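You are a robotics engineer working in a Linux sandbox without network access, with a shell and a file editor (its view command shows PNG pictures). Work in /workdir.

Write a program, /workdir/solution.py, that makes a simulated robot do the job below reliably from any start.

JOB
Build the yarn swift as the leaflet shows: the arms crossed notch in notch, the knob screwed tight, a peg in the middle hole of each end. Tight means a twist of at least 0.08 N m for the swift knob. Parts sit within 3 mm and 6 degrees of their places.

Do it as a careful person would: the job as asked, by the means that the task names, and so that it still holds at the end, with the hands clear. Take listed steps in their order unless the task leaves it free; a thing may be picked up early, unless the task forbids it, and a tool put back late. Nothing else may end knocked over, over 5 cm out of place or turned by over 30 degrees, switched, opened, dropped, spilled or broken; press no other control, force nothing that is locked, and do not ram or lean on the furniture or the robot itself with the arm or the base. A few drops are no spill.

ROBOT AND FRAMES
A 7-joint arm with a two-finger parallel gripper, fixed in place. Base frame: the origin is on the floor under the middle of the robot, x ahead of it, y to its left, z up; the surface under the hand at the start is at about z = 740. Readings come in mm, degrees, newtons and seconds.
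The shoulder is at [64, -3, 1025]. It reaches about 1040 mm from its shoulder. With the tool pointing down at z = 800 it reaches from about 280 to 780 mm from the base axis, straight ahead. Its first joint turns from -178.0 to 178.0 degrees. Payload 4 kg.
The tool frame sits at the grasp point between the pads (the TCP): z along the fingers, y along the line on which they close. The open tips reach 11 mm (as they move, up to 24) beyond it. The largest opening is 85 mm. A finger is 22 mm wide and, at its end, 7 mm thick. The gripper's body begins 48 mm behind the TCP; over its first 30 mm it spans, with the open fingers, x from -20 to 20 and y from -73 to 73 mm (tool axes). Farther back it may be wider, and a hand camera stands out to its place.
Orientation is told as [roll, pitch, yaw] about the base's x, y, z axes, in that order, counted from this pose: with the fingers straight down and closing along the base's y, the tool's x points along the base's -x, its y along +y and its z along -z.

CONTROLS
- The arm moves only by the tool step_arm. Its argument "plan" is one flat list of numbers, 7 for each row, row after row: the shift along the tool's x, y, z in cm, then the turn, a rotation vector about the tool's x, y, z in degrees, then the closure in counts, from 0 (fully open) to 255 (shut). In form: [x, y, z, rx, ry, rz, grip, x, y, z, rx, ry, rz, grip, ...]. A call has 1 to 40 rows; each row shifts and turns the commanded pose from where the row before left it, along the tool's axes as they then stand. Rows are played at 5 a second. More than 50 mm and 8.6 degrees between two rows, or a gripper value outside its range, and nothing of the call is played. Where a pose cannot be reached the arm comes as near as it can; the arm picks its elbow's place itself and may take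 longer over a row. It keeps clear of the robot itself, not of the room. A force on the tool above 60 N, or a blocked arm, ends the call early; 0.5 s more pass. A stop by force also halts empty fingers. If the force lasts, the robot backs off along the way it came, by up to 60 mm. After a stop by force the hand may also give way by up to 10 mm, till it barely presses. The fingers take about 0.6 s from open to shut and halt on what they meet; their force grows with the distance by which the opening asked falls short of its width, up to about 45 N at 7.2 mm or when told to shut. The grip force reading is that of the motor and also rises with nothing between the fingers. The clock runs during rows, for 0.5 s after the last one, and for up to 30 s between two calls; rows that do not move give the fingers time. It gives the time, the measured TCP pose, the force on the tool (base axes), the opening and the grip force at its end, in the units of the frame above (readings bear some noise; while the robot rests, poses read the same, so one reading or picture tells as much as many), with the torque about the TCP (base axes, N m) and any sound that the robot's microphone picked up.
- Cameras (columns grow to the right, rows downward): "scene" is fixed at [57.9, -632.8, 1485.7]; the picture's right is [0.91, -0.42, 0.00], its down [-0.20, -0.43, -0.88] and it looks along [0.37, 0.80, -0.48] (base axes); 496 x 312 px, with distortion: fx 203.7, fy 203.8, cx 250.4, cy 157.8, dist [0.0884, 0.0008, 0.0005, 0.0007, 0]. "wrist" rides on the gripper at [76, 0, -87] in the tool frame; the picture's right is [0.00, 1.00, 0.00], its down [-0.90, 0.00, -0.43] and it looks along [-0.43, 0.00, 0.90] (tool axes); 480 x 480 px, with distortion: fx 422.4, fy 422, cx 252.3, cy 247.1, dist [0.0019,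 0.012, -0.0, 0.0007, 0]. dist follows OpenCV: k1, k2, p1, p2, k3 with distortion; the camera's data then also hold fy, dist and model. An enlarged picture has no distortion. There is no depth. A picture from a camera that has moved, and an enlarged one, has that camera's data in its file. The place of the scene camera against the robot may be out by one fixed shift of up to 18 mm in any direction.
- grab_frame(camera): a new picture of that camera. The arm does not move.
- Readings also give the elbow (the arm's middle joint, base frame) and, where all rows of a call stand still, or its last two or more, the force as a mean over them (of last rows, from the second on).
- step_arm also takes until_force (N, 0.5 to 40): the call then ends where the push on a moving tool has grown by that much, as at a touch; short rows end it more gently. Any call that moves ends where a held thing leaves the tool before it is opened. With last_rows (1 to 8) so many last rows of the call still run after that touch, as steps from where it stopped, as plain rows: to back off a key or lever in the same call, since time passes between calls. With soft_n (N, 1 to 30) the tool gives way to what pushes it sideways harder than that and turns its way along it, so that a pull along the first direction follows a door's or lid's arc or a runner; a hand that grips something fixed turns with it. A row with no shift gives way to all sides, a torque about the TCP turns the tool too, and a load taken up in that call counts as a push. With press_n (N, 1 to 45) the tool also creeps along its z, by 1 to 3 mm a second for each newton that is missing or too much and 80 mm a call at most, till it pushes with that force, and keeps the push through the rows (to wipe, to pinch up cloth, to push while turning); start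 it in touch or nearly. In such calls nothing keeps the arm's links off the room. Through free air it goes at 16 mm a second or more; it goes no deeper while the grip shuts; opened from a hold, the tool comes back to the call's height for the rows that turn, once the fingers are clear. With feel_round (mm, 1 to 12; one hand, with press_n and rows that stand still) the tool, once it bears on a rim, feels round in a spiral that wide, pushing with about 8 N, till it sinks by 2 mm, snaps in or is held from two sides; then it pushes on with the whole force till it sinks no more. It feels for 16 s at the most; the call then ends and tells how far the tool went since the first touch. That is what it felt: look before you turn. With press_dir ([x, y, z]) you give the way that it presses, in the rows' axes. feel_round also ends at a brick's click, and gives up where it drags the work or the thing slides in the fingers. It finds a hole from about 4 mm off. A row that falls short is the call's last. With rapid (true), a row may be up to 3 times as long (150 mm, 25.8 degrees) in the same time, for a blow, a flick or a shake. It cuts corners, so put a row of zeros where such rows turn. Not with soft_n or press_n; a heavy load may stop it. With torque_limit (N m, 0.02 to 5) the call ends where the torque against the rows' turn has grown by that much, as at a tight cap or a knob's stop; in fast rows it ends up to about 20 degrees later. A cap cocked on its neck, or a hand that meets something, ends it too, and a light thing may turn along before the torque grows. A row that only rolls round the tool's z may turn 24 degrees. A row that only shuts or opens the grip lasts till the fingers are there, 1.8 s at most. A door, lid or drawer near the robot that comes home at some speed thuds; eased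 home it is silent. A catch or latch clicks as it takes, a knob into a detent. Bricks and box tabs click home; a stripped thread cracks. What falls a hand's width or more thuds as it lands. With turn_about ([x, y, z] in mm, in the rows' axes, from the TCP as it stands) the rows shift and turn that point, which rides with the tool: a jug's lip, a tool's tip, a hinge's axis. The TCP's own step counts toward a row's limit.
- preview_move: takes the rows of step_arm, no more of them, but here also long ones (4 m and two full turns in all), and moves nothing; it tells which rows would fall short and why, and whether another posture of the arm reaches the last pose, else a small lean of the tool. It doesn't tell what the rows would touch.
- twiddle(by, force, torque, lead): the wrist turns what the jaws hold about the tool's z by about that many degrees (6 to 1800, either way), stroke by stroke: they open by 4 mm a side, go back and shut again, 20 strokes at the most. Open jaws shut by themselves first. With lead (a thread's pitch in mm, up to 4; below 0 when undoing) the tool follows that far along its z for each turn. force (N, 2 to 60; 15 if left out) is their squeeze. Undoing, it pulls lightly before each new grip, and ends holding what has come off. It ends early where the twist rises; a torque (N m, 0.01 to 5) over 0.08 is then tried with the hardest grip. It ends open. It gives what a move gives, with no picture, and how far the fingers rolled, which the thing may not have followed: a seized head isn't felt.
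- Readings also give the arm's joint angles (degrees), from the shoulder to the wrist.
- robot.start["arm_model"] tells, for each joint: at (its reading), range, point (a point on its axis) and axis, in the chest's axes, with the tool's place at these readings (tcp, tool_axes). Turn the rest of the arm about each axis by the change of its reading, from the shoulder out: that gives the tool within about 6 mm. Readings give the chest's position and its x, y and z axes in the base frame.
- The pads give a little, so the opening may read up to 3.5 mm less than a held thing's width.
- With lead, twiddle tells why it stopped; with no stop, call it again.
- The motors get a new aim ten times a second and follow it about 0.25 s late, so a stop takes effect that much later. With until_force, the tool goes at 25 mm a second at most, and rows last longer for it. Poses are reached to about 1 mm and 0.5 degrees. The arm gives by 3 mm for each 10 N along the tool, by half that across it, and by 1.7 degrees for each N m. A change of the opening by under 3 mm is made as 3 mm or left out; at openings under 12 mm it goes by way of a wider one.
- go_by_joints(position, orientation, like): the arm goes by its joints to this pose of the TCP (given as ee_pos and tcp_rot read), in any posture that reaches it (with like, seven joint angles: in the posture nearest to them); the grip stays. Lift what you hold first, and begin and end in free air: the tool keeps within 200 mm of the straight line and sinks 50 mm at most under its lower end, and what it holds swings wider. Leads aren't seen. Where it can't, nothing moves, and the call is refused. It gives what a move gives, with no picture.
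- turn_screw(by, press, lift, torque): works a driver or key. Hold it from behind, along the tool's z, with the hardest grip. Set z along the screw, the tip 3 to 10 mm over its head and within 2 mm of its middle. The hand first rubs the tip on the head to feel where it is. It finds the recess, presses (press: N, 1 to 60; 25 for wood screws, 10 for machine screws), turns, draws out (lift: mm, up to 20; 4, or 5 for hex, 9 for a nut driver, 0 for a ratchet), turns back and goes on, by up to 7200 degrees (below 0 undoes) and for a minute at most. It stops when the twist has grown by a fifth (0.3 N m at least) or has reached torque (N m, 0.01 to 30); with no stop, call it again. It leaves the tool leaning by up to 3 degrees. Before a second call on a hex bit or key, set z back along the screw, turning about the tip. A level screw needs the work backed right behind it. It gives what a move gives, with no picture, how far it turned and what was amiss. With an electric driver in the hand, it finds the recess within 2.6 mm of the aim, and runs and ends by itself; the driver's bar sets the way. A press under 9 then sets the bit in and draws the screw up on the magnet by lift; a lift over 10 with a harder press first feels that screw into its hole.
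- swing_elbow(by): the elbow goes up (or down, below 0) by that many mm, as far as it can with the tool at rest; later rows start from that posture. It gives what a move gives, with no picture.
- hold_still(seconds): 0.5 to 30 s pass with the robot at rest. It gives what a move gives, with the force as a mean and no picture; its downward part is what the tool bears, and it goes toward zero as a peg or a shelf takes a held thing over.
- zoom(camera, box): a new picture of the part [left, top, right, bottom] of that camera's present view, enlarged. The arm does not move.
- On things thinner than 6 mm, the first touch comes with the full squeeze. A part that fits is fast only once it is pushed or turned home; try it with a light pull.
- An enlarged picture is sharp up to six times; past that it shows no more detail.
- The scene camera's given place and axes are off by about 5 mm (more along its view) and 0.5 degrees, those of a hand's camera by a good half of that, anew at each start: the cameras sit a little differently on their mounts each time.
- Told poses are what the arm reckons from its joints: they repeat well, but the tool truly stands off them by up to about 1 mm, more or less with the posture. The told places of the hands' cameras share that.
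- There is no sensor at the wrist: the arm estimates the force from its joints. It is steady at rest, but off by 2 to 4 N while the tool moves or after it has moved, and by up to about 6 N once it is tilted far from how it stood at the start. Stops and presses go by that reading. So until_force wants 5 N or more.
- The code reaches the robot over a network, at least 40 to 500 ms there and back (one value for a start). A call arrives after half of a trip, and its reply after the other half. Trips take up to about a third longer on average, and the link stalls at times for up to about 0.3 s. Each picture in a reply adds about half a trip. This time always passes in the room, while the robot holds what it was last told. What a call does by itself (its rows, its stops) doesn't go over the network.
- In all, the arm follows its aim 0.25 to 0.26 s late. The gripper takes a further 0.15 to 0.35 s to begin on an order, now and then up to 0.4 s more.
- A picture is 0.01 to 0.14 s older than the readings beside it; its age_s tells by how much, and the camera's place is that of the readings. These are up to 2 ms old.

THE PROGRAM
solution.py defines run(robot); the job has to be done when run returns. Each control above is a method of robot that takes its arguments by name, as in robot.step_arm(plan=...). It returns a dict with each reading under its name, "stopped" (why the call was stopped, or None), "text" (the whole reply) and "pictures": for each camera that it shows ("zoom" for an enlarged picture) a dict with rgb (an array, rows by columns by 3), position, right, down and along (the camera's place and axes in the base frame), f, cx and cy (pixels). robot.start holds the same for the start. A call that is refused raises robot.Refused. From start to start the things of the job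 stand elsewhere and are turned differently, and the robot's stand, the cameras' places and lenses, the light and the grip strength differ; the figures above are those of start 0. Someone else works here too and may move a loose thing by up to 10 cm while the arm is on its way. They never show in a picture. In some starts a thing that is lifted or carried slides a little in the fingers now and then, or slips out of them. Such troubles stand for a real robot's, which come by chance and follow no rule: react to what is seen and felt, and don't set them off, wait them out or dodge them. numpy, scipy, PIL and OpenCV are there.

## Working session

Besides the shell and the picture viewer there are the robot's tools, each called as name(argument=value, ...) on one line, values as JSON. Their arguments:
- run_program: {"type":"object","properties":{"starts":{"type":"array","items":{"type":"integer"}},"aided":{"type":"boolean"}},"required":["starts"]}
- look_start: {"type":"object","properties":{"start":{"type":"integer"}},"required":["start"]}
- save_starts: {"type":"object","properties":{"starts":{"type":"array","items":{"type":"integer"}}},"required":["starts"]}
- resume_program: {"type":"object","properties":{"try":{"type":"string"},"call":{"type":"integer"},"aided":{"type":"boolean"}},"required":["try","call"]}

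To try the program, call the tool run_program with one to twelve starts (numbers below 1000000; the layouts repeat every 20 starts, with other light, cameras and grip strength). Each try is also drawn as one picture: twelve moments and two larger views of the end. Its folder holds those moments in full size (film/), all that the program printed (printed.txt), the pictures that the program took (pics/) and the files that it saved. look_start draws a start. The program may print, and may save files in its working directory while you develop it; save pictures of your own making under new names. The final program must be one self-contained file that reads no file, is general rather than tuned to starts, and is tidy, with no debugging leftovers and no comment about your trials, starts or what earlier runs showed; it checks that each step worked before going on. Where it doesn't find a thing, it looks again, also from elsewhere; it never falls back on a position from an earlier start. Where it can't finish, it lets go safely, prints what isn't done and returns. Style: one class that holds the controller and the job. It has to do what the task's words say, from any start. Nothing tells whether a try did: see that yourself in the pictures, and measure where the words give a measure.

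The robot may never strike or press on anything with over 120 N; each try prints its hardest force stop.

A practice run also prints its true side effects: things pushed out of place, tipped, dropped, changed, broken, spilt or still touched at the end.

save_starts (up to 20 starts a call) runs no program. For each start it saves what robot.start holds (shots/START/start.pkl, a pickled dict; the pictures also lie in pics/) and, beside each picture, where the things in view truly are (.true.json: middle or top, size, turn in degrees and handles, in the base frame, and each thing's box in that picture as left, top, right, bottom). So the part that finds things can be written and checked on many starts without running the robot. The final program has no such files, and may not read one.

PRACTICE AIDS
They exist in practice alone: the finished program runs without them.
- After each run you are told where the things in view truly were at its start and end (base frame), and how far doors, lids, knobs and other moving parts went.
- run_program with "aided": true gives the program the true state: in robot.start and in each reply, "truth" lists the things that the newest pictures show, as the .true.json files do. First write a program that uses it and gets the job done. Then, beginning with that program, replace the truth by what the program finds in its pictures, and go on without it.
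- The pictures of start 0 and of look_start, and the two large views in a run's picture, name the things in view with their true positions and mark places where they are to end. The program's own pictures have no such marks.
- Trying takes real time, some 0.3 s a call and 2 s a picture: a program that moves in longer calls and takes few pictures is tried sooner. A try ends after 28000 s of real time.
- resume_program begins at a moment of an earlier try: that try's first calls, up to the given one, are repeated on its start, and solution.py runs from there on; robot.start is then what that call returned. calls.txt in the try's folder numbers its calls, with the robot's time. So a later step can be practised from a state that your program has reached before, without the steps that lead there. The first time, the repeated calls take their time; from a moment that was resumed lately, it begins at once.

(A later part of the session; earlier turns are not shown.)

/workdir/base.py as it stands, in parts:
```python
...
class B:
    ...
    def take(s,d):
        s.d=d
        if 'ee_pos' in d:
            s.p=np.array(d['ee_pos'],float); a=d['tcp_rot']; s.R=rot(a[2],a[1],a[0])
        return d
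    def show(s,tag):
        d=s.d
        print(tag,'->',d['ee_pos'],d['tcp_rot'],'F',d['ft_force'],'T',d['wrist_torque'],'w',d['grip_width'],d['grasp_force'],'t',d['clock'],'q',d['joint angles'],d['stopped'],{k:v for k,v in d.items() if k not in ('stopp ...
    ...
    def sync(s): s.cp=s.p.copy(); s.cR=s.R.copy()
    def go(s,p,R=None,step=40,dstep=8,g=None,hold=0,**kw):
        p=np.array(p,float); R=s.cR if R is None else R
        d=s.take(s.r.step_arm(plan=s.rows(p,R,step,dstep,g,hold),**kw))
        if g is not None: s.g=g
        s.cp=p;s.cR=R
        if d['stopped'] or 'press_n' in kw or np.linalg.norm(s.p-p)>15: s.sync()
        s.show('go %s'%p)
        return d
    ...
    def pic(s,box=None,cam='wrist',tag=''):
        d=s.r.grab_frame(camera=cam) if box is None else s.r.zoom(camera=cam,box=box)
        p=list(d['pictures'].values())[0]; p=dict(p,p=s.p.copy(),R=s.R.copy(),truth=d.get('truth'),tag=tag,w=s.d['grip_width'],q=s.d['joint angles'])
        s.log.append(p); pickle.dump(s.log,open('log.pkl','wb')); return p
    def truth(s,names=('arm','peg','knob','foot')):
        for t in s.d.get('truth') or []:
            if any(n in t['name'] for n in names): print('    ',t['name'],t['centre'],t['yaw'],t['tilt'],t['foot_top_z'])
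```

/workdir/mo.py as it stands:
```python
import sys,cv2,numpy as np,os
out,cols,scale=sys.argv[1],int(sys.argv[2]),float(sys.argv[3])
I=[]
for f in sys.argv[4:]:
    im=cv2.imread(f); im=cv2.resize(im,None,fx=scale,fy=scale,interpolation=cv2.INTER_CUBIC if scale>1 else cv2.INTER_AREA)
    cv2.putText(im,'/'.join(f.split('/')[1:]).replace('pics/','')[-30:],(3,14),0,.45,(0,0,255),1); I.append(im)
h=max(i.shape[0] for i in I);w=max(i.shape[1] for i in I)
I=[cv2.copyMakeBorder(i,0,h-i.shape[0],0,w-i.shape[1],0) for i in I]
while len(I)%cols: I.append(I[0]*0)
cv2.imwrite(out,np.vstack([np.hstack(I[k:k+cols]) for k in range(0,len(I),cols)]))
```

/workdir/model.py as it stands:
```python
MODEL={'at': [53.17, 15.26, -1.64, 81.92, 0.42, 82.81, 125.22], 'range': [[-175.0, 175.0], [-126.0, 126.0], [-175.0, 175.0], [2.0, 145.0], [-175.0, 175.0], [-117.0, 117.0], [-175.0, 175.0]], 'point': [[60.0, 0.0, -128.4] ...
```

resume_program(try="runs/005_start0", call=43, aided=true)

```text
start 0: the program ran to its end; ended at 90 s after 34 calls; force stops 0; side effects: swift knob is still touched; picture: runs/006_start0/film.png
truly, at the start (base frame, mm): swift arm middle [501.0, 162.0, 758.0], turned -45.0 degrees; swift arm middle [542.0, 202.0, 758.0], turned -45.0 degrees; swift peg middle [402.0, 410.0, 802.0], turned -45.0 degrees; swift peg middle [360.0, 452.0, 802.0], turned -45.0 degrees; swift peg middle [452.0, 459.0, 802.0], turned -45.0 degrees; swift peg middle [409.0, 502.0, 802.0], turned -45.0 degrees; swift knob middle [800.0, 159.0, 762.0], turned -144.0 degrees; yarn swift project board middle [597.0, 258.0, 752.0], turned -45.0 degrees
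truly, at the end (base frame, mm): swift arm middle [622.0, 283.0, 798.0], turned -45.0 degrees; swift arm middle [622.0, 282.0, 798.0], turned -135.0 degrees; swift peg middle [402.0, 410.0, 802.0], turned -45.0 degrees; swift peg middle [360.0, 452.0, 802.0], turned -45.0 degrees; swift peg middle [452.0, 459.0, 802.0], turned -45.0 degrees; swift peg middle [409.0, 502.0, 802.0], turned -45.0 degrees; swift knob middle [621.0, 283.0, 833.0], turned -148.0 degrees; swift foot middle [621.0, 282.0, 785.0], turned -45.0 degrees; yarn swift project board middle [597.0, 258.0, 752.0], turned -45.0 degrees; yarn swift leaflet middle [907.0, 441.0, 873.0], turned -46.0 degrees
] T [-0.3, -0.15, -0.05] w 55.6 0.1 t 75.7 q [13.8, 54.8, -0.5, 65.4, 0.6, 59.9, 30.5] None {}
go [656.64 149.48 777.  ] -> [656.3, 149.2, 776.5] [0.0, -0.1, -135.1] F [-0.4, 0.3, 0.6] T [-0.05, -0.09, 0.14] w 55.6 0.0 t 77.3 q [13.7, 56.6, -0.5, 66.2, 0.7, 57.3, 30.5] None {'mean force': [-0.29, 0.1, 0.36]}
go [656.64 149.48 777.  ] -> [656.4, 149.2, 776.7] [0.1, -0.1, -135.1] F [-0.4, 0.1, 0.5] T [-0.03, -0.11, 0.14] w 29.5 45.0 t 79.4 q [13.7, 56.6, -0.5, 66.2, 0.7, 57.3, 30.5] None {'mean force': [-0.32, 0.09, 0.49]}
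     swift knob [657.0, 149.0, 762.0] -144.0 0 [749.0, 775.0]
go [656.64 149.48 880.  ] -> [656.3, 149.7, 879.6] [0.1, -0.1, -135.1] F [0.2, 0.1, 0.8] T [-0.08, 0.1, 0.09] w 29.5 45.2 t 81.2 q [13.6, 49.6, -0.9, 60.6, 0.8, 69.9, 30.4] None {'mean force': [0.31, 0.32, 1.16]}
     swift knob [657.0, 150.0, 865.0] -144.0 0 [852.0, 878.0]
go [621.28 283.83 880.  ] -> [621.6, 283.9, 879.7] [0.0, -0.1, -135.1] F [-1.7, 0.1, 1.4] T [0.02, -0.31, 0.09] w 29.5 45.3 t 83.1 q [26.3, 51.7, -0.9, 56.1, 0.8, 72.3, 17.7] None {}
go [621.28 283.83 855.  ] -> [621.2, 284.0, 854.8] [0.0, -0.1, -135.1] F [0.1, -0.1, 1.8] T [-0.05, -0.11, 0.03] w 29.5 44.6 t 84.7 q [26.4, 53.1, -0.9, 58.0, 0.9, 69.0, 17.6] None {'mean force': [0.11, 0.25, 1.62]}
     swift knob [622.0, 284.0, 840.0] -144.0 0 [827.0, 853.0]
go [621.28 283.83 835.  ] -> [621.8, 283.4, 848.2] [0.1, 0.0, -135.1] F [0.5, 0.3, 1.3] T [-0.02, 0.17, 0.11] w 29.2 44.7 t 88.2 q [26.3, 53.4, -1.0, 58.6, 0.9, 68.0, 17.7] stopped in row 12: the force on the tool changed by as much as was asked; the commanded pose now lies on the row's line, as far along as the tool got {'stopped in row 12': "the force on the tool changed by as much as was asked; the commanded pose now lies on the row's line, as far along as the tool got"}
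go [621.8 283.4 848.2] -> [621.6, 283.2, 847.7] [0.0, -0.1, -135.1] F [0.1, 0.2, 0.6] T [0.02, 0.13, 0.12] w 29.2 44.6 t 89.6 q [26.3, 53.5, -1.0, 58.5, 0.9, 68.1, 17.7] None {'mean force': [0.15, 0.03, 0.52]}
     swift arm [622.0, 283.0, 798.0] -45.0 0 [789.0, 807.0]
     swift arm [622.0, 282.0, 798.0] -135.0 180 [789.0, 807.0]
     swift peg [402.0, 410.0, 802.0] -45.0 0 [750.0, 854.0]
     swift peg [360.0, 452.0, 802.0] -45.0 0 [750.0, 854.0]
     swift peg [452.0, 459.0, 802.0] -45.0 0 [750.0, 854.0]
     swift peg [409.0, 502.0, 802.0] -45.0 0 [750.0, 854.0]
     swift knob [621.0, 283.0, 833.0] -148.0 0 [820.0, 846.0]
     swift foot [621.0, 282.0, 785.0] -45.0 0 [749.0, 821.0]
```

```bash
cd /workdir; sed 's/ q \[[^]]*\]//; s/; the commanded.*//' runs/006_start0/printed.txt | cut -c1-200 | head -24;  P=runs/006_start0/pics; python3 mo.py v/a.png 5 0.75 $(ls $P/*.png ); tail -3 runs/006_start0/calls.txt
```

```text
dict_keys(['stopped', 'text', 'clock', 'ee_pos', 'tcp_rot', 'ft_force', 'mean force', 'wrist_torque', 'grip_width', 'grasp_force', 'joint angles', 'elbow', "joints allow a turn about the tool's z of",
jump [769.8 155.2 860. ] [12.71 50.    0.   69.49  1.96 35.54 -4.05] 0.0 -> [770.1, 154.4, 859.9] [0.0, 25.0, -169.9] F [-0.5, -0.2, 0.8] T [-0.02, -0.13, 0.07] w 48.0 0.0 t 55.6 None {}
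go [769.8 155.2 860. ] -> [770.0, 154.6, 859.9] [0.0, 25.0, -169.8] F [-0.4, -0.1, 0.9] T [-0.04, -0.1, 0.06] w 55.2 0.0 t 56.9 None {'mean force': [-0.62, -0.06, 0.77]}
go [778.99 156.63 810.32] -> [779.1, 156.7, 811.1] [0.0, 25.1, -169.8] F [-0.9, -0.4, 1.7] T [-0.1, -0.02, -0.03] w 55.2 0.0 t 58.0 None {}
go [795.64 159.57 774.06] -> [795.5, 159.4, 774.2] [0.0, 25.0, -169.8] F [-1.1, -1.3, 1.1] T [-0.08, -0.26, 0.42] w 55.2 0.1 t 60.1 None {'mean force': [-0.91, -1.36, 0.93]}
go [795.64 159.57 774.06] -> [795.6, 159.5, 775.2] [0.0, 25.1, -169.8] F [-1.1, -1.7, 3.4] T [0.01, -0.22, 0.31] w 29.5 45.3 t 61.9 None {'mean force': [-1.12, -1.43, 2.5]}
     swift knob [800.0, 160.0, 762.0] -144.0 0 [749.0, 775.0]
go [795.64 159.57 854.06] -> [795.7, 159.2, 854.4] [0.0, 25.0, -169.8] F [-0.3, -1.2, -0.3] T [0.06, -0.18, 0.0] w 29.5 44.4 t 63.5 None {'mean force': [-0.26, -1.1, -0.16]}
     swift knob [800.0, 160.0, 841.0] -144.0 0 [828.0, 854.0]
go [652.47 148.75 854.06] -> [652.2, 148.9, 854.3] [0.0, 25.0, -169.8] F [-0.4, -1.2, -0.8] T [0.01, -0.37, 0.26] w 29.5 45.1 t 65.2 None {}
go [652.47 148.75 784.06] -> [651.5, 149.1, 784.6] [0.0, 25.1, -169.8] F [-0.8, -1.5, 0.6] T [0.09, -0.2, 0.27] w 29.5 44.5 t 66.3 None {}
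go [652.47 148.75 771.06] -> [652.0, 148.8, 775.3] [0.0, 25.0, -169.8] F [-1.6, -1.3, 1.0] T [0.1, -0.22, 0.24] w 29.5 45.0 t 68.4 stopped in row 7: the force on the tool changed by as much as was ask
     swift knob [656.0, 150.0, 762.0] -144.0 0 [749.0, 775.0]
go [652.  148.8 775.3] -> [652.1, 148.9, 775.3] [0.0, 25.0, -169.8] F [-1.1, -1.2, 0.6] T [0.1, -0.21, 0.25] w 55.6 0.0 t 69.6 None {'mean force': [-1.26, -1.23, 0.63]}
go [652.47 148.75 854.06] -> [652.8, 148.4, 853.9] [0.0, 25.0, -169.8] F [-0.2, -1.0, 0.6] T [0.0, 0.02, 0.08] w 55.6 0.0 t 71.0 None {'mean force': [-0.6, -0.98, 0.82]}
     swift knob [656.0, 150.0, 762.0] -144.0 0 [749.0, 775.0]
jump [656.64 149.48 850.  ] [13.93 51.28 -0.   62.86  0.   65.86 31.07] 0.0 -> [657.0, 149.6, 849.7] [0.0, -0.2, -135.1] F [2.4, 0.2, 0.9] T [-0.08, 0.22, 0.23] w 55.6 0.1 t 74.3 None {}
go [656.64 149.48 800.  ] -> [656.7, 149.4, 800.4] [0.1, -0.1, -135.1] F [-0.8, 1.1, 0.2] T [-0.3, -0.15, -0.05] w 55.6 0.1 t 75.7 None {}
go [656.64 149.48 777.  ] -> [656.3, 149.2, 776.5] [0.0, -0.1, -135.1] F [-0.4, 0.3, 0.6] T [-0.05, -0.09, 0.14] w 55.6 0.0 t 77.3 None {'mean force': [-0.29, 0.1, 0.36]}
go [656.64 149.48 777.  ] -> [656.4, 149.2, 776.7] [0.1, -0.1, -135.1] F [-0.4, 0.1, 0.5] T [-0.03, -0.11, 0.14] w 29.5 45.0 t 79.4 None {'mean force': [-0.32, 0.09, 0.49]}
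     swift knob [657.0, 149.0, 762.0] -144.0 0 [749.0, 775.0]
go [656.64 149.48 880.  ] -> [656.3, 149.7, 879.6] [0.1, -0.1, -135.1] F [0.2, 0.1, 0.8] T [-0.08, 0.1, 0.09] w 29.5 45.2 t 81.2 None {'mean force': [0.31, 0.32, 1.16]}
     swift knob [657.0, 150.0, 865.0] -144.0 0 [852.0, 878.0]
go [621.28 283.83 880.  ] -> [621.6, 283.9, 879.7] [0.0, -0.1, -135.1] F [-1.7, 0.1, 1.4] T [0.02, -0.31, 0.09] w 29.5 45.3 t 83.1 None {}
75 88.2 s step_arm
76 89.6 s step_arm
77 89.7 s zoom
```

View /workdir/v/a.png

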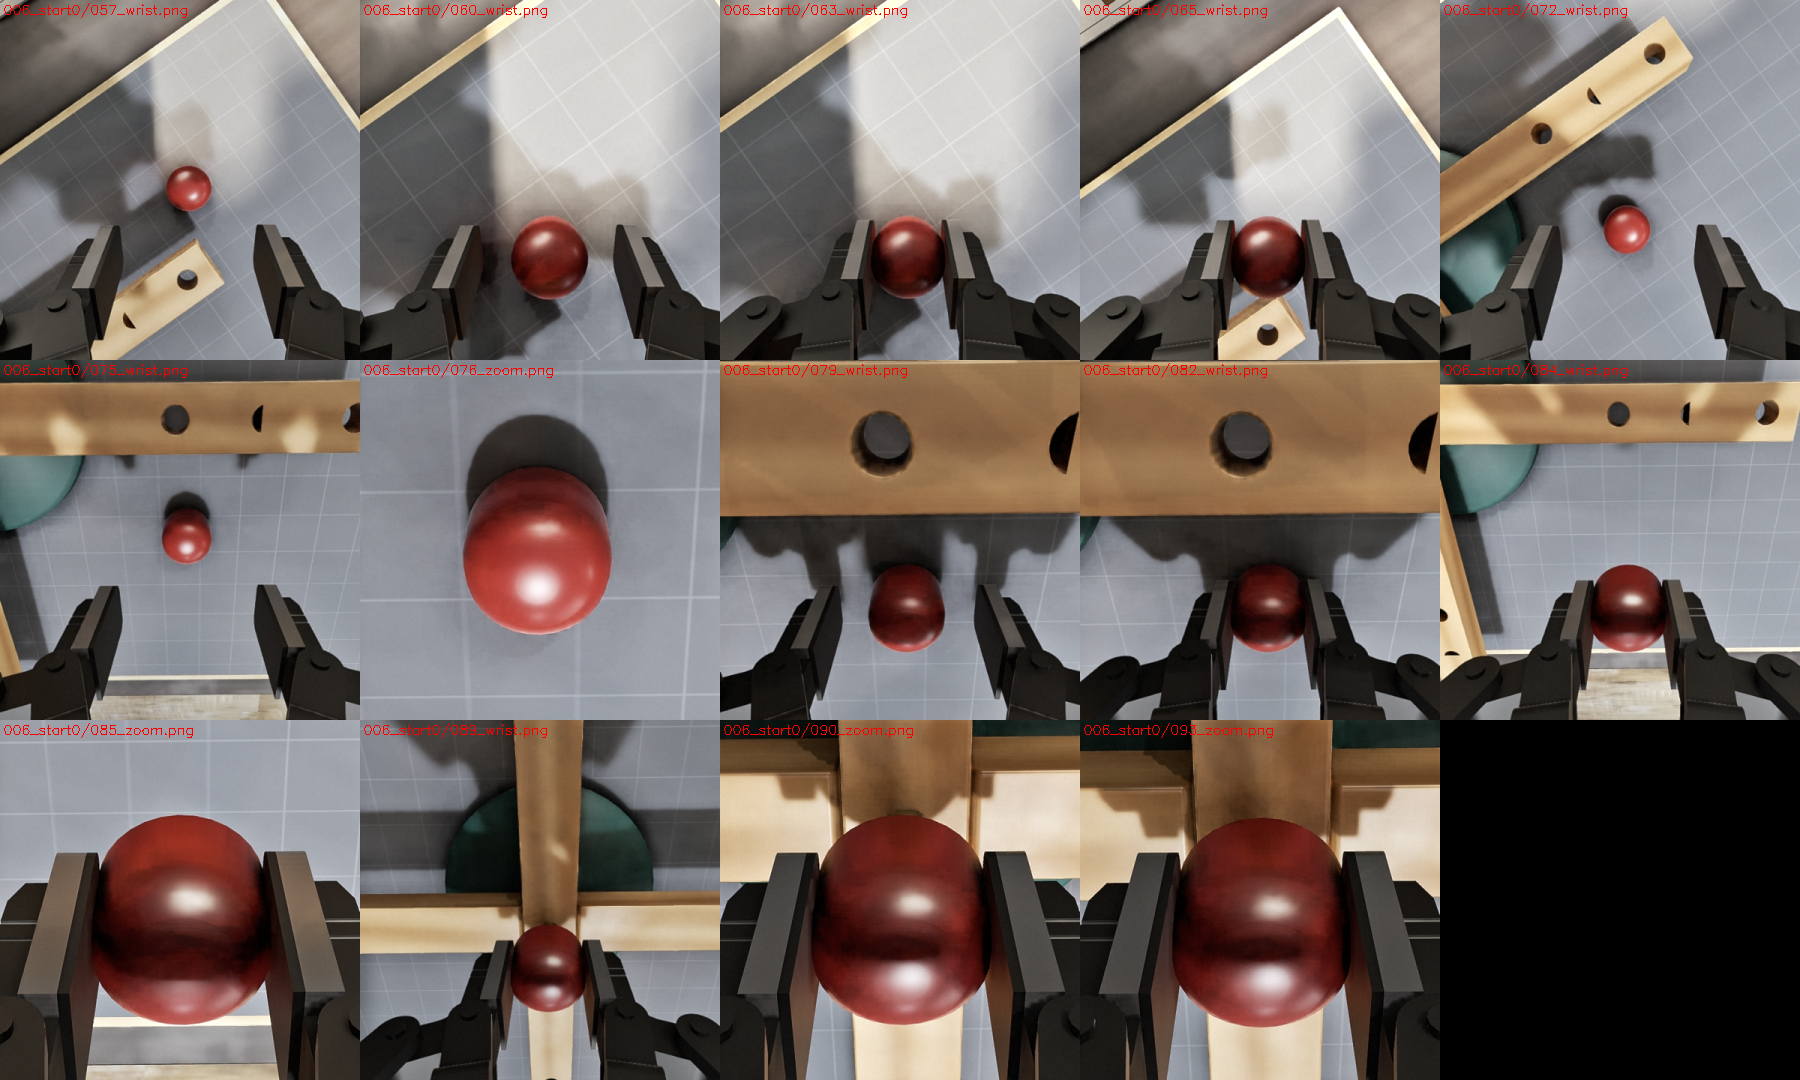

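```bash
cd /workdir; cat base.py model.py > solution.py; cat >> solution.py <<'E'
def G(w): return int(round(255*(1-w/85.)))
def run(robot):
    b=B(robot,MODEL); b.g=255
    Z=np.array([0,0,1.])
    for k in range(6):
        d=b.take(robot.twiddle(by=1080 if k else 360,force=15,torque=0.15,lead=1.25)); b.show('tw'); 
        if k==0: print(d['text'])
        b.pic([150,220,350,420]); b.truth(['knob','arm','foot'])
        if 'twist' in str(d['stopped']): break
E
```

```text
(no output)
```

resume_program(try="runs/006_start0", call=76, aided=true)

```text
start 0: the program ran to its end; ended at 132 s after 12 calls; force stops 0; side effects: none; picture: runs/007_start0/film.png
truly, at the start (base frame, mm): swift arm middle [501.0, 162.0, 758.0], turned -45.0 degrees; swift arm middle [542.0, 202.0, 758.0], turned -45.0 degrees; swift peg middle [402.0, 410.0, 802.0], turned -45.0 degrees; swift peg middle [360.0, 452.0, 802.0], turned -45.0 degrees; swift peg middle [452.0, 459.0, 802.0], turned -45.0 degrees; swift peg middle [409.0, 502.0, 802.0], turned -45.0 degrees; swift knob middle [800.0, 159.0, 762.0], turned -144.0 degrees; yarn swift project board middle [597.0, 258.0, 752.0], turned -45.0 degrees
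truly, at the end (base frame, mm): swift arm middle [622.0, 280.0, 798.0], turned -45.0 degrees; swift arm middle [621.0, 280.0, 798.0], turned -135.0 degrees; swift peg middle [402.0, 410.0, 802.0], turned -45.0 degrees; swift peg middle [360.0, 452.0, 802.0], turned -45.0 degrees; swift peg middle [452.0, 459.0, 802.0], turned -45.0 degrees; swift peg middle [409.0, 502.0, 802.0], turned -45.0 degrees; swift knob middle [612.0, 374.0, 762.0], turned 89.0 degrees; swift foot middle [621.0, 280.0, 785.0], turned -45.0 degrees; yarn swift project board middle [597.0, 258.0, 752.0], turned -45.0 degrees; yarn swift leaflet middle [907.0, 441.0, 873.0], turned -46.0 degrees
9.0] [-0.2, -0.4, 176.0] F [0.5, 0.9, 1.0] T [-0.21, 0.05, -0.02] w 0.0 35.1 t 122.2 q [29.6, 53.0, 7.1, 57.4, -6.4, 70.2, -27.1] the jaws are shut, and hold nothing {'mean force': [0.48, 0.69, 1.02], 'fingers rolled': 0.0, 'strokes': 0}
     swift arm [622.0, 280.0, 798.0] -45.0 0 [789.0, 807.0]
     swift arm [621.0, 280.0, 798.0] -135.0 180 [789.0, 807.0]
     swift knob [612.0, 374.0, 762.0] 89.0 0 [749.0, 775.0]
     swift foot [621.0, 280.0, 785.0] -45.0 0 [749.0, 821.0]
tw -> [621.9, 284.8, 859.0] [-0.2, -0.4, 176.0] F [0.4, 0.7, 1.1] T [-0.18, 0.04, -0.03] w 0.0 35.0 t 124.5 q [29.6, 53.0, 7.1, 57.4, -6.4, 70.2, -27.1] the jaws are shut, and hold nothing {'mean force': [0.45, 0.7, 1.04], 'fingers rolled': 0.0, 'strokes': 0}
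     swift arm [622.0, 280.0, 798.0] -45.0 0 [789.0, 807.0]
     swift arm [621.0, 280.0, 798.0] -135.0 180 [789.0, 807.0]
     swift knob [612.0, 374.0, 762.0] 89.0 0 [749.0, 775.0]
     swift foot [621.0, 280.0, 785.0] -45.0 0 [749.0, 821.0]
tw -> [621.9, 284.8, 859.0] [-0.2, -0.4, 176.0] F [0.3, 0.6, 0.9] T [-0.16, 0.02, -0.02] w 0.0 34.9 t 126.8 q [29.6, 53.0, 7.1, 57.4, -6.4, 70.2, -27.1] the jaws are shut, and hold nothing {'mean force': [0.48, 0.73, 1.03], 'fingers rolled': 0.0, 'strokes': 0}
     swift arm [622.0, 280.0, 798.0] -45.0 0 [789.0, 807.0]
     swift arm [621.0, 280.0, 798.0] -135.0 180 [789.0, 807.0]
     swift knob [612.0, 374.0, 762.0] 89.0 0 [749.0, 775.0]
     swift foot [621.0, 280.0, 785.0] -45.0 0 [749.0, 821.0]
tw -> [621.9, 284.8, 859.0] [-0.2, -0.4, 176.0] F [0.5, 0.8, 0.9] T [-0.18, 0.05, -0.02] w 0.0 35.0 t 129.1 q [29.6, 53.0, 7.1, 57.4, -6.4, 70.2, -27.1] the jaws are shut, and hold nothing {'mean force': [0.46, 0.72, 1.03], 'fingers rolled': 0.0, 'strokes': 0}
     swift arm [622.0, 280.0, 798.0] -45.0 0 [789.0, 807.0]
     swift arm [621.0, 280.0, 798.0] -135.0 180 [789.0, 807.0]
     swift knob [612.0, 374.0, 762.0] 89.0 0 [749.0, 775.0]
     swift foot [621.0, 280.0, 785.0] -45.0 0 [749.0, 821.0]
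tw -> [621.9, 284.9, 859.0] [-0.2, -0.4, 176.0] F [0.4, 0.6, 1.1] T [-0.16, 0.03, -0.01] w 0.0 34.7 t 131.4 q [29.6, 53.0, 7.1, 57.4, -6.4, 70.2, -27.1] the jaws are shut, and hold nothing {'mean force': [0.49, 0.7, 1.03], 'fingers rolled': 0.0, 'strokes': 0}
     swift arm [622.0, 280.0, 798.0] -45.0 0 [789.0, 807.0]
     swift arm [621.0, 280.0, 798.0] -135.0 180 [789.0, 807.0]
     swift knob [612.0, 374.0, 762.0] 89.0 0 [749.0, 775.0]
     swift foot [621.0, 280.0, 785.0] -45.0 0 [749.0, 821.0]
```

```bash
cd /workdir; sed 's/; the commanded.*//' runs/007_start0/printed.txt | cut -c1-500 | head -32;  P=runs/007_start0/pics; python3 mo.py v/a.png 4 0.75 $(ls $P/*.png |head -4); tail -14 runs/007_start0/calls.txt
```

```text
tw -> [621.9, 284.8, 859.0] [-0.2, -0.4, 176.0] F [0.5, 0.8, 0.9] T [-0.2, 0.05, -0.02] w 0.0 34.9 t 120.0 q [29.6, 53.0, 7.1, 57.4, -6.4, 70.2, -27.1] the grip shut on nothing {'mean force': [0.48, 0.67, 1.01], 'fingers rolled': 209.0, 'strokes': 3}
clock: 120.0
ee_pos: [621.9, 284.8, 859.0]
tcp_rot: [-0.2, -0.4, 176.0]
ft_force: [0.5, 0.8, 0.9]
mean force: [0.48, 0.67, 1.01]
wrist_torque: [-0.2, 0.05, -0.02]
grip_width: 0.0
grasp_force: 34.9
joint angles: [29.6, 53.0, 7.1, 57.4, -6.4, 70.2, -27.1]
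elbow: [356.0, 160.9, 1277.0]
chest position: [-0.1, 0.1, 1024.8]
chest axes: [[1.0, 0.0, 0.0], [0.0, 1.0, 0.0], [0.0, 0.0, 1.0]]
fingers rolled: 209.0
strokes: 3
stopped: the grip shut on nothing
     swift arm [622.0, 280.0, 798.0] -45.0 0 [789.0, 807.0]
     swift arm [621.0, 280.0, 798.0] -135.0 180 [789.0, 807.0]
     swift knob [612.0, 374.0, 762.0] 89.0 0 [749.0, 775.0]
     swift foot [621.0, 280.0, 785.0] -45.0 0 [749.0, 821.0]
tw -> [621.9, 284.8, 859.0] [-0.2, -0.4, 176.0] F [0.5, 0.9, 1.0] T [-0.21, 0.05, -0.02] w 0.0 35.1 t 122.2 q [29.6, 53.0, 7.1, 57.4, -6.4, 70.2, -27.1] the jaws are shut, and hold nothing {'mean force': [0.48, 0.69, 1.02], 'fingers rolled': 0.0, 'strokes': 0}
     swift arm [622.0, 280.0, 798.0] -45.0 0 [789.0, 807.0]
     swift arm [621.0, 280.0, 798.0] -135.0 180 [789.0, 807.0]
     swift knob [612.0, 374.0, 762.0] 89.0 0 [749.0, 775.0]
     swift foot [621.0, 280.0, 785.0] -45.0 0 [749.0, 821.0]
tw -> [621.9, 284.8, 859.0] [-0.2, -0.4, 176.0] F [0.4, 0.7, 1.1] T [-0.18, 0.04, -0.03] w 0.0 35.0 t 124.5 q [29.6, 53.0, 7.1, 57.4, -6.4, 70.2, -27.1] the jaws are shut, and hold nothing {'mean force': [0.45, 0.7, 1.04], 'fingers rolled': 0.0, 'strokes': 0}
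     swift arm [622.0, 280.0, 798.0] -45.0 0 [789.0, 807.0]
     swift arm [621.0, 280.0, 798.0] -135.0 180 [789.0, 807.0]
     swift knob [612.0, 374.0, 762.0] 89.0 0 [749.0, 775.0]
     swift foot [621.0, 280.0, 785.0] -45.0 0 [749.0, 821.0]
tw -> [621.9, 284.8, 859.0] [-0.2, -0.4, 176.0] F [0.3, 0.6, 0.9] T [-0.16, 0.02, -0.02] w 0.0 34.9 t 126.8 q [29.6, 53.0, 7.1, 57.4, -6.4, 70.2, -27.1] the jaws are shut, and hold nothing {'mean force': [0.48, 0.73, 1.03], 'fingers rolled': 0.0, 'strokes': 0}
     swift arm [622.0, 280.0, 798.0] -45.0 0 [789.0, 807.0]
75 88.2 s step_arm
76 89.6 s step_arm
77 120.0 s twiddle
78 120.1 s zoom
79 122.2 s twiddle
80 122.4 s zoom
81 124.5 s twiddle
82 124.6 s zoom
83 126.8 s twiddle
84 126.9 s zoom
85 129.1 s twiddle
86 129.2 s zoom
87 131.4 s twiddle
88 131.5 s zoom
```

View /workdir/v/a.png

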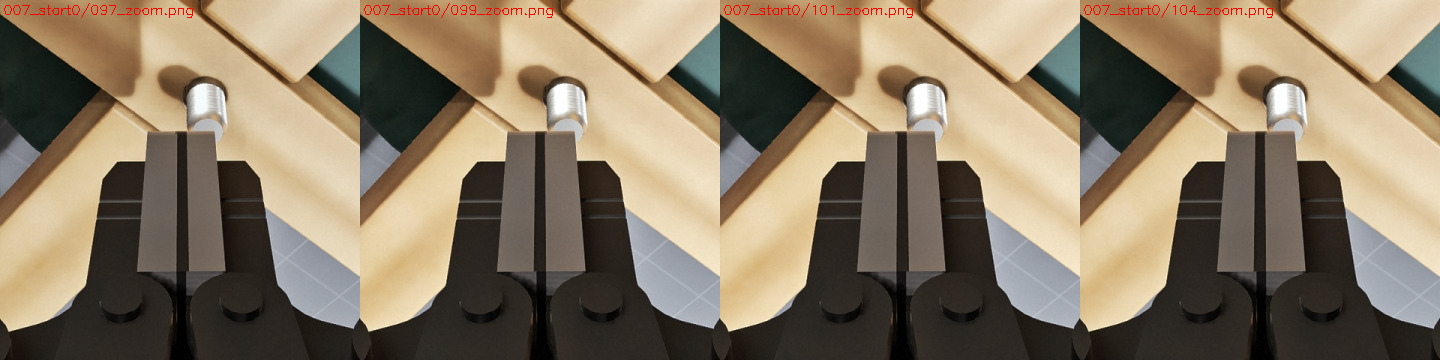

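```bash
cd /workdir; cat base.py model.py > solution.py; cat >> solution.py <<'E'
def G(w): return int(round(255*(1-w/85.)))
def run(robot):
    b=B(robot,MODEL); b.g=255
    Z=np.array([0,0,1.])
    def turn(a,n,**kw):
        d=b.take(robot.step_arm(plan=[0,0,0,0,0,a/n,b.g]*n+[0,0,0,0,0,0,b.g]*2,**kw)); b.sync(); b.show('turn %s'%a); b.pic([150,220,350,420]); b.truth(['knob','foot'])
    turn(0,2,press_n=4)
    turn(-120,10,press_n=4)
    for k in range(4): turn(70,6,press_n=4)
    b.go(b.cp+Z*2,hold=3); b.pic([150,220,350,420]); b.truth(['knob','foot'])
E
```

```text
(no output)
```

resume_program(try="runs/006_start0", call=76, aided=true)

```text
start 0: the program ran to its end; ended at 109 s after 14 calls; force stops 0; side effects: swift knob is still touched; picture: runs/008_start0/film.png
truly, at the start (base frame, mm): swift arm middle [501.0, 162.0, 758.0], turned -45.0 degrees; swift arm middle [542.0, 202.0, 758.0], turned -45.0 degrees; swift peg middle [402.0, 410.0, 802.0], turned -45.0 degrees; swift peg middle [360.0, 452.0, 802.0], turned -45.0 degrees; swift peg middle [452.0, 459.0, 802.0], turned -45.0 degrees; swift peg middle [409.0, 502.0, 802.0], turned -45.0 degrees; swift knob middle [800.0, 159.0, 762.0], turned -144.0 degrees; yarn swift project board middle [597.0, 258.0, 752.0], turned -45.0 degrees
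truly, at the end (base frame, mm): swift arm middle [622.0, 283.0, 798.0], turned -45.0 degrees; swift arm middle [622.0, 283.0, 798.0], turned -135.0 degrees; swift peg middle [402.0, 410.0, 802.0], turned -45.0 degrees; swift peg middle [360.0, 452.0, 802.0], turned -45.0 degrees; swift peg middle [452.0, 459.0, 802.0], turned -45.0 degrees; swift peg middle [409.0, 502.0, 802.0], turned -45.0 degrees; swift knob middle [621.0, 283.0, 828.0], turned 51.0 degrees; swift foot middle [621.0, 283.0, 785.0], turned -45.0 degrees; yarn swift project board middle [597.0, 258.0, 752.0], turned -45.0 degrees; yarn swift leaflet middle [907.0, 441.0, 873.0], turned -46.0 degrees
turn 0 -> [621.8, 283.3, 843.9] [0.1, -0.2, -135.1] F [0.5, -1.8, 2.1] T [0.01, 0.25, 0.13] w 29.2 44.9 t 91.0 q [26.3, 53.8, -0.9, 58.6, 1.0, 67.8, 17.6] None {'mean force': [0.48, -0.98, 1.34]}
     swift knob [621.0, 283.0, 829.0] -148.0 0 [816.0, 842.0]
     swift foot [621.0, 282.0, 785.0] -45.0 0 [749.0, 821.0]
turn -120 -> [621.3, 283.1, 843.9] [-0.2, -0.1, -14.7] F [-2.0, -3.3, 3.6] T [-0.02, 0.0, -0.1] w 29.2 45.0 t 95.3 q [15.3, 56.8, -28.1, 58.2, 25.0, 70.2, 124.7] None {'mean force': [-1.94, -3.16, 3.71]}
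     swift knob [622.0, 283.0, 829.0] -28.0 0 [816.0, 842.0]
     swift foot [621.0, 282.0, 785.0] -45.0 0 [749.0, 821.0]
turn 70 -> [621.5, 283.2, 843.6] [-0.2, 0.0, -84.7] F [-0.7, -3.2, 3.1] T [-0.15, 0.04, 0.06] w 29.2 45.2 t 98.3 q [21.1, 54.7, -13.2, 58.4, 11.5, 68.3, 62.2] None {'mean force': [-0.63, -3.14, 3.28]}
     swift knob [622.0, 283.0, 829.0] -98.0 0 [816.0, 842.0]
     swift foot [622.0, 283.0, 785.0] -45.0 0 [749.0, 821.0]
turn 70 -> [622.0, 283.0, 843.3] [0.0, 0.0, -155.2] F [1.9, -2.1, 3.3] T [0.03, -0.03, -0.11] w 29.2 45.4 t 101.3 q [27.7, 53.6, 2.5, 59.1, -2.2, 67.3, -0.5] None {'mean force': [2.01, -2.48, 3.67]}
     swift knob [621.0, 283.0, 829.0] -169.0 0 [816.0, 842.0]
     swift foot [622.0, 283.0, 785.0] -45.0 0 [749.0, 821.0]
turn 70 -> [621.9, 282.5, 843.1] [-0.1, 0.2, 134.8] F [-0.6, -3.1, 3.6] T [-0.11, -0.04, 0.17] w 29.2 45.0 t 104.3 q [34.4, 54.0, 18.1, 59.9, -15.5, 68.1, -62.8] None {'mean force': [-0.38, -2.78, 3.62]}
     swift knob [621.0, 283.0, 829.0] 121.0 0 [816.0, 842.0]
     swift foot [621.0, 283.0, 785.0] -45.0 0 [749.0, 821.0]
turn 70 -> [621.1, 282.5, 842.8] [-0.1, 0.3, 64.9] F [0.8, -2.9, 4.0] T [-0.06, 0.17, 0.17] w 28.8 44.6 t 107.2 q [40.5, 56.1, 32.9, 59.9, -28.1, 71.2, -126.0] None {'mean force': [0.94, -2.74, 3.69]}
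     swift knob [621.0, 283.0, 828.0] 51.0 0 [815.0, 841.0]
     swift foot [621.0, 283.0, 785.0] -45.0 0 [749.0, 821.0]
go [621.1 282.5 844.8] -> [621.1, 282.6, 842.8] [-0.1, 0.4, 64.9] F [0.0, -2.7, 1.0] T [-0.06, 0.16, 0.15] w 28.8 44.9 t 108.9 q [40.5, 56.1, 32.9, 59.8, -28.1, 71.4, -125.9] None {'mean force': [0.07, -2.47, 1.0]}
     swift knob [621.0, 283.0, 828.0] 51.0 0 [815.0, 841.0]
     swift foot [621.0, 283.0, 785.0] -45.0 0 [749.0, 821.0]
```

```bash
cd /workdir; cat > last.sh <<'E'
#!/bin/bash
D=$(ls -d runs/*/ | tail -1); echo $D
sed 's/; the commanded.*//' $D/printed.txt | cut -c1-${1:-330} | head -${2:-100}
E
chmod +x last.sh; ./last.sh
```

```text
runs/008_start0/
turn 0 -> [621.8, 283.3, 843.9] [0.1, -0.2, -135.1] F [0.5, -1.8, 2.1] T [0.01, 0.25, 0.13] w 29.2 44.9 t 91.0 q [26.3, 53.8, -0.9, 58.6, 1.0, 67.8, 17.6] None {'mean force': [0.48, -0.98, 1.34]}
     swift knob [621.0, 283.0, 829.0] -148.0 0 [816.0, 842.0]
     swift foot [621.0, 282.0, 785.0] -45.0 0 [749.0, 821.0]
turn -120 -> [621.3, 283.1, 843.9] [-0.2, -0.1, -14.7] F [-2.0, -3.3, 3.6] T [-0.02, 0.0, -0.1] w 29.2 45.0 t 95.3 q [15.3, 56.8, -28.1, 58.2, 25.0, 70.2, 124.7] None {'mean force': [-1.94, -3.16, 3.71]}
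     swift knob [622.0, 283.0, 829.0] -28.0 0 [816.0, 842.0]
     swift foot [621.0, 282.0, 785.0] -45.0 0 [749.0, 821.0]
turn 70 -> [621.5, 283.2, 843.6] [-0.2, 0.0, -84.7] F [-0.7, -3.2, 3.1] T [-0.15, 0.04, 0.06] w 29.2 45.2 t 98.3 q [21.1, 54.7, -13.2, 58.4, 11.5, 68.3, 62.2] None {'mean force': [-0.63, -3.14, 3.28]}
     swift knob [622.0, 283.0, 829.0] -98.0 0 [816.0, 842.0]
     swift foot [622.0, 283.0, 785.0] -45.0 0 [749.0, 821.0]
turn 70 -> [622.0, 283.0, 843.3] [0.0, 0.0, -155.2] F [1.9, -2.1, 3.3] T [0.03, -0.03, -0.11] w 29.2 45.4 t 101.3 q [27.7, 53.6, 2.5, 59.1, -2.2, 67.3, -0.5] None {'mean force': [2.01, -2.48, 3.67]}
     swift knob [621.0, 283.0, 829.0] -169.0 0 [816.0, 842.0]
     swift foot [622.0, 283.0, 785.0] -45.0 0 [749.0, 821.0]
turn 70 -> [621.9, 282.5, 843.1] [-0.1, 0.2, 134.8] F [-0.6, -3.1, 3.6] T [-0.11, -0.04, 0.17] w 29.2 45.0 t 104.3 q [34.4, 54.0, 18.1, 59.9, -15.5, 68.1, -62.8] None {'mean force': [-0.38, -2.78, 3.62]}
     swift knob [621.0, 283.0, 829.0] 121.0 0 [816.0, 842.0]
     swift foot [621.0, 283.0, 785.0] -45.0 0 [749.0, 821.0]
turn 70 -> [621.1, 282.5, 842.8] [-0.1, 0.3, 64.9] F [0.8, -2.9, 4.0] T [-0.06, 0.17, 0.17] w 28.8 44.6 t 107.2 q [40.5, 56.1, 32.9, 59.9, -28.1, 71.2, -126.0] None {'mean force': [0.94, -2.74, 3.69]}
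     swift knob [621.0, 283.0, 828.0] 51.0 0 [815.0, 841.0]
     swift foot [621.0, 283.0, 785.0] -45.0 0 [749.0, 821.0]
go [621.1 282.5 844.8] -> [621.1, 282.6, 842.8] [-0.1, 0.4, 64.9] F [0.0, -2.7, 1.0] T [-0.06, 0.16, 0.15] w 28.8 44.9 t 108.9 q [40.5, 56.1, 32.9, 59.8, -28.1, 71.4, -125.9] None {'mean force': [0.07, -2.47, 1.0]}
     swift knob [621.0, 283.0, 828.0] 51.0 0 [815.0, 841.0]
     swift foot [621.0, 283.0, 785.0] -45.0 0 [749.0, 821.0]
```

```bash
cd /workdir; tail -4 runs/008_start0/calls.txt; cat base.py model.py > solution.py; cat >> solution.py <<'E'
def G(w): return int(round(255*(1-w/85.)))
def run(robot):
    b=B(robot,MODEL); b.g=255
    Z=np.array([0,0,1.])
    for k in range(6):
        d=b.take(robot.twiddle(by=720 if k else 360,force=15,torque=0.15,lead=1.25)); b.show('tw'); 
        b.pic([150,220,350,420]); b.truth(['knob','arm','foot'])
        if d['stopped']: break
E
```

```text
87 107.2 s step_arm
88 107.4 s zoom
89 108.9 s step_arm
90 109.0 s zoom
```

resume_program(try="runs/008_start0", call=89, aided=true)

```text
start 0: the program ran to its end; ended at 283 s after 8 calls; force stops 0; side effects: none; picture: runs/009_start0/film.png
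truly, at the start (base frame, mm): swift arm middle [501.0, 162.0, 758.0], turned -45.0 degrees; swift arm middle [542.0, 202.0, 758.0], turned -45.0 degrees; swift peg middle [402.0, 410.0, 802.0], turned -45.0 degrees; swift peg middle [360.0, 452.0, 802.0], turned -45.0 degrees; swift peg middle [452.0, 459.0, 802.0], turned -45.0 degrees; swift peg middle [409.0, 502.0, 802.0], turned -45.0 degrees; swift knob middle [800.0, 159.0, 762.0], turned -144.0 degrees; yarn swift project board middle [597.0, 258.0, 752.0], turned -45.0 degrees
truly, at the end (base frame, mm): swift arm middle [622.0, 283.0, 798.0], turned -45.0 degrees; swift arm middle [622.0, 283.0, 798.0], turned -135.0 degrees; swift peg middle [402.0, 410.0, 802.0], turned -45.0 degrees; swift peg middle [360.0, 452.0, 802.0], turned -45.0 degrees; swift peg middle [452.0, 459.0, 802.0], turned -45.0 degrees; swift peg middle [409.0, 502.0, 802.0], turned -45.0 degrees; swift knob middle [622.0, 283.0, 822.0], turned -40.0 degrees; swift foot middle [622.0, 283.0, 785.0], turned -45.0 degrees; yarn swift project board middle [597.0, 258.0, 752.0], turned -45.0 degrees; yarn swift leaflet middle [907.0, 441.0, 873.0], turned -46.0 degrees
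tw -> [621.4, 282.5, 841.3] [0.1, 0.0, 64.6] F [-0.4, -0.5, 0.1] T [-0.14, -0.04, 0.07] w 43.6 0.0 t 140.5 q [39.0, 55.5, 29.5, 60.1, -25.7, 70.2, -127.4] None {'mean force': [-0.37, -0.59, 0.13], 'fingers rolled': 360.0, 'strokes': 3}
     swift arm [622.0, 283.0, 798.0] -45.0 0 [789.0, 807.0]
     swift arm [622.0, 283.0, 798.0] -135.0 180 [789.0, 807.0]
     swift knob [622.0, 283.0, 827.0] 48.0 0 [814.0, 840.0]
     swift foot [622.0, 283.0, 785.0] -45.0 0 [749.0, 821.0]
tw -> [621.4, 282.3, 840.5] [0.7, -0.6, 65.0] F [-0.9, 0.7, 1.0] T [-0.22, -0.16, -0.11] w 43.6 0.0 t 199.6 q [37.3, 55.1, 26.2, 60.2, -23.7, 69.4, -127.8] None {'mean force': [-0.83, 0.73, 0.99], 'fingers rolled': 720.0, 'strokes': 5}
     swift arm [622.0, 283.0, 798.0] -45.0 0 [789.0, 807.0]
     swift arm [622.0, 283.0, 798.0] -135.0 180 [789.0, 807.0]
     swift knob [622.0, 283.0, 825.0] 46.0 0 [812.0, 838.0]
     swift foot [622.0, 283.0, 785.0] -45.0 0 [749.0, 821.0]
tw -> [621.6, 282.8, 839.3] [-0.3, -0.9, 64.6] F [0.4, 0.5, 0.7] T [-0.2, 0.2, 0.17] w 42.4 0.2 t 258.3 q [37.8, 54.5, 26.1, 61.6, -23.2, 67.7, -128.4] None {'mean force': [0.04, 0.42, 0.55], 'fingers rolled': 720.0, 'strokes': 5}
     swift arm [622.0, 283.0, 798.0] -45.0 0 [789.0, 807.0]
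     swift arm [622.0, 283.0, 798.0] -135.0 180 [789.0, 807.0]
     swift knob [622.0, 283.0, 822.0] 45.0 0 [809.0, 835.0]
     swift foot [622.0, 283.0, 785.0] -45.0 0 [749.0, 821.0]
tw -> [621.2, 282.3, 839.7] [-0.4, 0.7, -150.3] F [-1.1, -0.4, 1.0] T [0.0, -0.13, 0.24] w 42.4 0.1 t 283.2 q [23.3, 53.6, -7.0, 60.5, 5.7, 65.5, -0.1] the twist at the wrist rose to the torque asked for {'mean force': [-1.09, -0.32, 0.65], 'fingers rolled': 79.0, 'strokes': 3}
     swift arm [622.0, 283.0, 798.0] -45.0 0 [789.0, 807.0]
     swift arm [622.0, 283.0, 798.0] -135.0 180 [789.0, 807.0]
     swift knob [622.0, 283.0, 822.0] -40.0 0 [809.0, 835.0]
     swift foot [622.0, 283.0, 785.0] -45.0 0 [749.0, 821.0]
```

```bash
cd /workdir; ./last.sh 500 | grep -v swift
```

```text
runs/009_start0/
tw -> [621.4, 282.5, 841.3] [0.1, 0.0, 64.6] F [-0.4, -0.5, 0.1] T [-0.14, -0.04, 0.07] w 43.6 0.0 t 140.5 q [39.0, 55.5, 29.5, 60.1, -25.7, 70.2, -127.4] None {'mean force': [-0.37, -0.59, 0.13], 'fingers rolled': 360.0, 'strokes': 3}
tw -> [621.4, 282.3, 840.5] [0.7, -0.6, 65.0] F [-0.9, 0.7, 1.0] T [-0.22, -0.16, -0.11] w 43.6 0.0 t 199.6 q [37.3, 55.1, 26.2, 60.2, -23.7, 69.4, -127.8] None {'mean force': [-0.83, 0.73, 0.99], 'fingers rolled': 720.0, 'strokes': 5}
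tw -> [621.6, 282.8, 839.3] [-0.3, -0.9, 64.6] F [0.4, 0.5, 0.7] T [-0.2, 0.2, 0.17] w 42.4 0.2 t 258.3 q [37.8, 54.5, 26.1, 61.6, -23.2, 67.7, -128.4] None {'mean force': [0.04, 0.42, 0.55], 'fingers rolled': 720.0, 'strokes': 5}
tw -> [621.2, 282.3, 839.7] [-0.4, 0.7, -150.3] F [-1.1, -0.4, 1.0] T [0.0, -0.13, 0.24] w 42.4 0.1 t 283.2 q [23.3, 53.6, -7.0, 60.5, 5.7, 65.5, -0.1] the twist at the wrist rose to the torque asked for {'mean force': [-1.09, -0.32, 0.65], 'fingers rolled': 79.0, 'strokes': 3}
```

```bash
cd /workdir; tail -3 runs/009_start0/calls.txt; cat base.py model.py > solution.py; cat >> solution.py <<'E'
def G(w): return int(round(255*(1-w/85.)))
def run(robot):
    b=B(robot,MODEL); b.g=255
    Z=np.array([0,0,1.])
    for t in (.1,.15,.15,.2,.25,.3,.4,.6):
        d=b.take(robot.twiddle(by=60,force=15,torque=t,lead=1.25)); b.show('tw %s'%t); 
        b.truth(['knob','arm','foot'])
E
```

```text
95 258.4 s zoom
96 283.2 s twiddle
97 283.3 s zoom
```

resume_program(try="runs/009_start0", call=96, aided=true)

```text
start 0: the program ran to its end; ended at 383 s after 8 calls; force stops 0; side effects: none; picture: runs/010_start0/film.png
truly, at the start (base frame, mm): swift arm middle [501.0, 162.0, 758.0], turned -45.0 degrees; swift arm middle [542.0, 202.0, 758.0], turned -45.0 degrees; swift peg middle [402.0, 410.0, 802.0], turned -45.0 degrees; swift peg middle [360.0, 452.0, 802.0], turned -45.0 degrees; swift peg middle [452.0, 459.0, 802.0], turned -45.0 degrees; swift peg middle [409.0, 502.0, 802.0], turned -45.0 degrees; swift knob middle [800.0, 159.0, 762.0], turned -144.0 degrees; yarn swift project board middle [597.0, 258.0, 752.0], turned -45.0 degrees
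truly, at the end (base frame, mm): swift arm middle [622.0, 282.0, 798.0], turned -48.0 degrees; swift arm middle [622.0, 282.0, 798.0], turned -138.0 degrees; swift peg middle [402.0, 410.0, 802.0], turned -45.0 degrees; swift peg middle [360.0, 452.0, 802.0], turned -45.0 degrees; swift peg middle [452.0, 459.0, 802.0], turned -45.0 degrees; swift peg middle [409.0, 502.0, 802.0], turned -45.0 degrees; swift knob middle [622.0, 281.0, 822.0], turned -46.0 degrees; swift foot middle [622.0, 281.0, 785.0], turned -49.0 degrees; yarn swift project board middle [597.0, 258.0, 752.0], turned -45.0 degrees; yarn swift leaflet middle [907.0, 441.0, 873.0], turned -46.0 degrees
0.2] w 43.6 0.1 t 330.6 q [25.8, 53.2, -1.8, 60.8, 1.5, 65.4, -18.9] the twist at the wrist rose to the torque asked for {'mean force': [-0.35, 0.49, 1.56], 'fingers rolled': 2.0, 'strokes': 2}
     swift arm [622.0, 283.0, 798.0] -45.0 0 [789.0, 807.0]
     swift arm [622.0, 283.0, 798.0] -135.0 180 [789.0, 807.0]
     swift knob [622.0, 283.0, 822.0] -41.0 0 [809.0, 835.0]
     swift foot [622.0, 283.0, 785.0] -45.0 0 [749.0, 821.0]
tw 0.25 -> [619.9, 282.8, 840.7] [-0.4, 0.6, -179.7] F [0.2, 0.2, 1.3] T [-0.14, 0.12, 0.24] w 44.9 0.0 t 342.6 q [26.7, 53.1, 0.2, 60.9, -0.2, 65.4, -26.3] the twist at the wrist rose to the torque asked for {'mean force': [0.42, 0.1, 1.29], 'fingers rolled': 2.0, 'strokes': 2}
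     swift arm [622.0, 283.0, 798.0] -45.0 0 [789.0, 807.0]
     swift arm [622.0, 283.0, 798.0] -135.0 180 [789.0, 807.0]
     swift knob [622.0, 283.0, 822.0] -41.0 0 [809.0, 835.0]
     swift foot [622.0, 283.0, 785.0] -45.0 0 [749.0, 821.0]
tw 0.3 -> [619.9, 283.3, 841.2] [-0.5, 0.5, 157.0] F [-1.4, 0.5, 0.4] T [-0.14, -0.3, 0.1] w 44.4 0.0 t 355.5 q [29.3, 52.9, 5.7, 61.1, -4.9, 65.4, -46.9] the twist at the wrist rose to the torque asked for {'mean force': [-1.39, 0.38, 0.62], 'fingers rolled': 11.0, 'strokes': 2}
     swift arm [622.0, 283.0, 798.0] -45.0 0 [789.0, 807.0]
     swift arm [622.0, 283.0, 798.0] -135.0 180 [789.0, 807.0]
     swift knob [622.0, 283.0, 822.0] -41.0 0 [809.0, 835.0]
     swift foot [622.0, 283.0, 785.0] -45.0 0 [749.0, 821.0]
tw 0.4 -> [620.3, 283.4, 841.5] [-0.5, 0.6, 153.3] F [-0.8, -0.8, -1.1] T [0.08, -0.2, 0.01] w 42.8 0.0 t 367.1 q [29.7, 53.0, 6.6, 61.0, -5.6, 65.6, -50.1] the twist at the wrist rose to the torque asked for {'mean force': [-0.82, -0.75, -1.01], 'fingers rolled': 2.0, 'strokes': 2}
     swift arm [622.0, 283.0, 798.0] -45.0 0 [789.0, 807.0]
     swift arm [622.0, 283.0, 798.0] -135.0 180 [789.0, 807.0]
     swift knob [622.0, 283.0, 822.0] -42.0 0 [809.0, 835.0]
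     swift foot [622.0, 283.0, 785.0] -45.0 0 [749.0, 821.0]
tw 0.6 -> [621.7, 284.3, 841.2] [-0.6, 0.0, 90.9] F [-0.6, 1.0, 1.9] T [-0.2, -0.05, 0.13] w 43.6 0.1 t 383.3 q [35.9, 54.2, 20.9, 60.5, -18.0, 67.7, -105.6] None {'mean force': [-0.32, 1.0, 1.82], 'fingers rolled': 60.0, 'strokes': 3}
     swift arm [622.0, 282.0, 798.0] -48.0 0 [789.0, 807.0]
     swift arm [622.0, 282.0, 798.0] -138.0 180 [789.0, 807.0]
     swift knob [622.0, 281.0, 822.0] -46.0 0 [809.0, 835.0]
     swift foot [622.0, 281.0, 785.0] -49.0 0 [749.0, 821.0]
```

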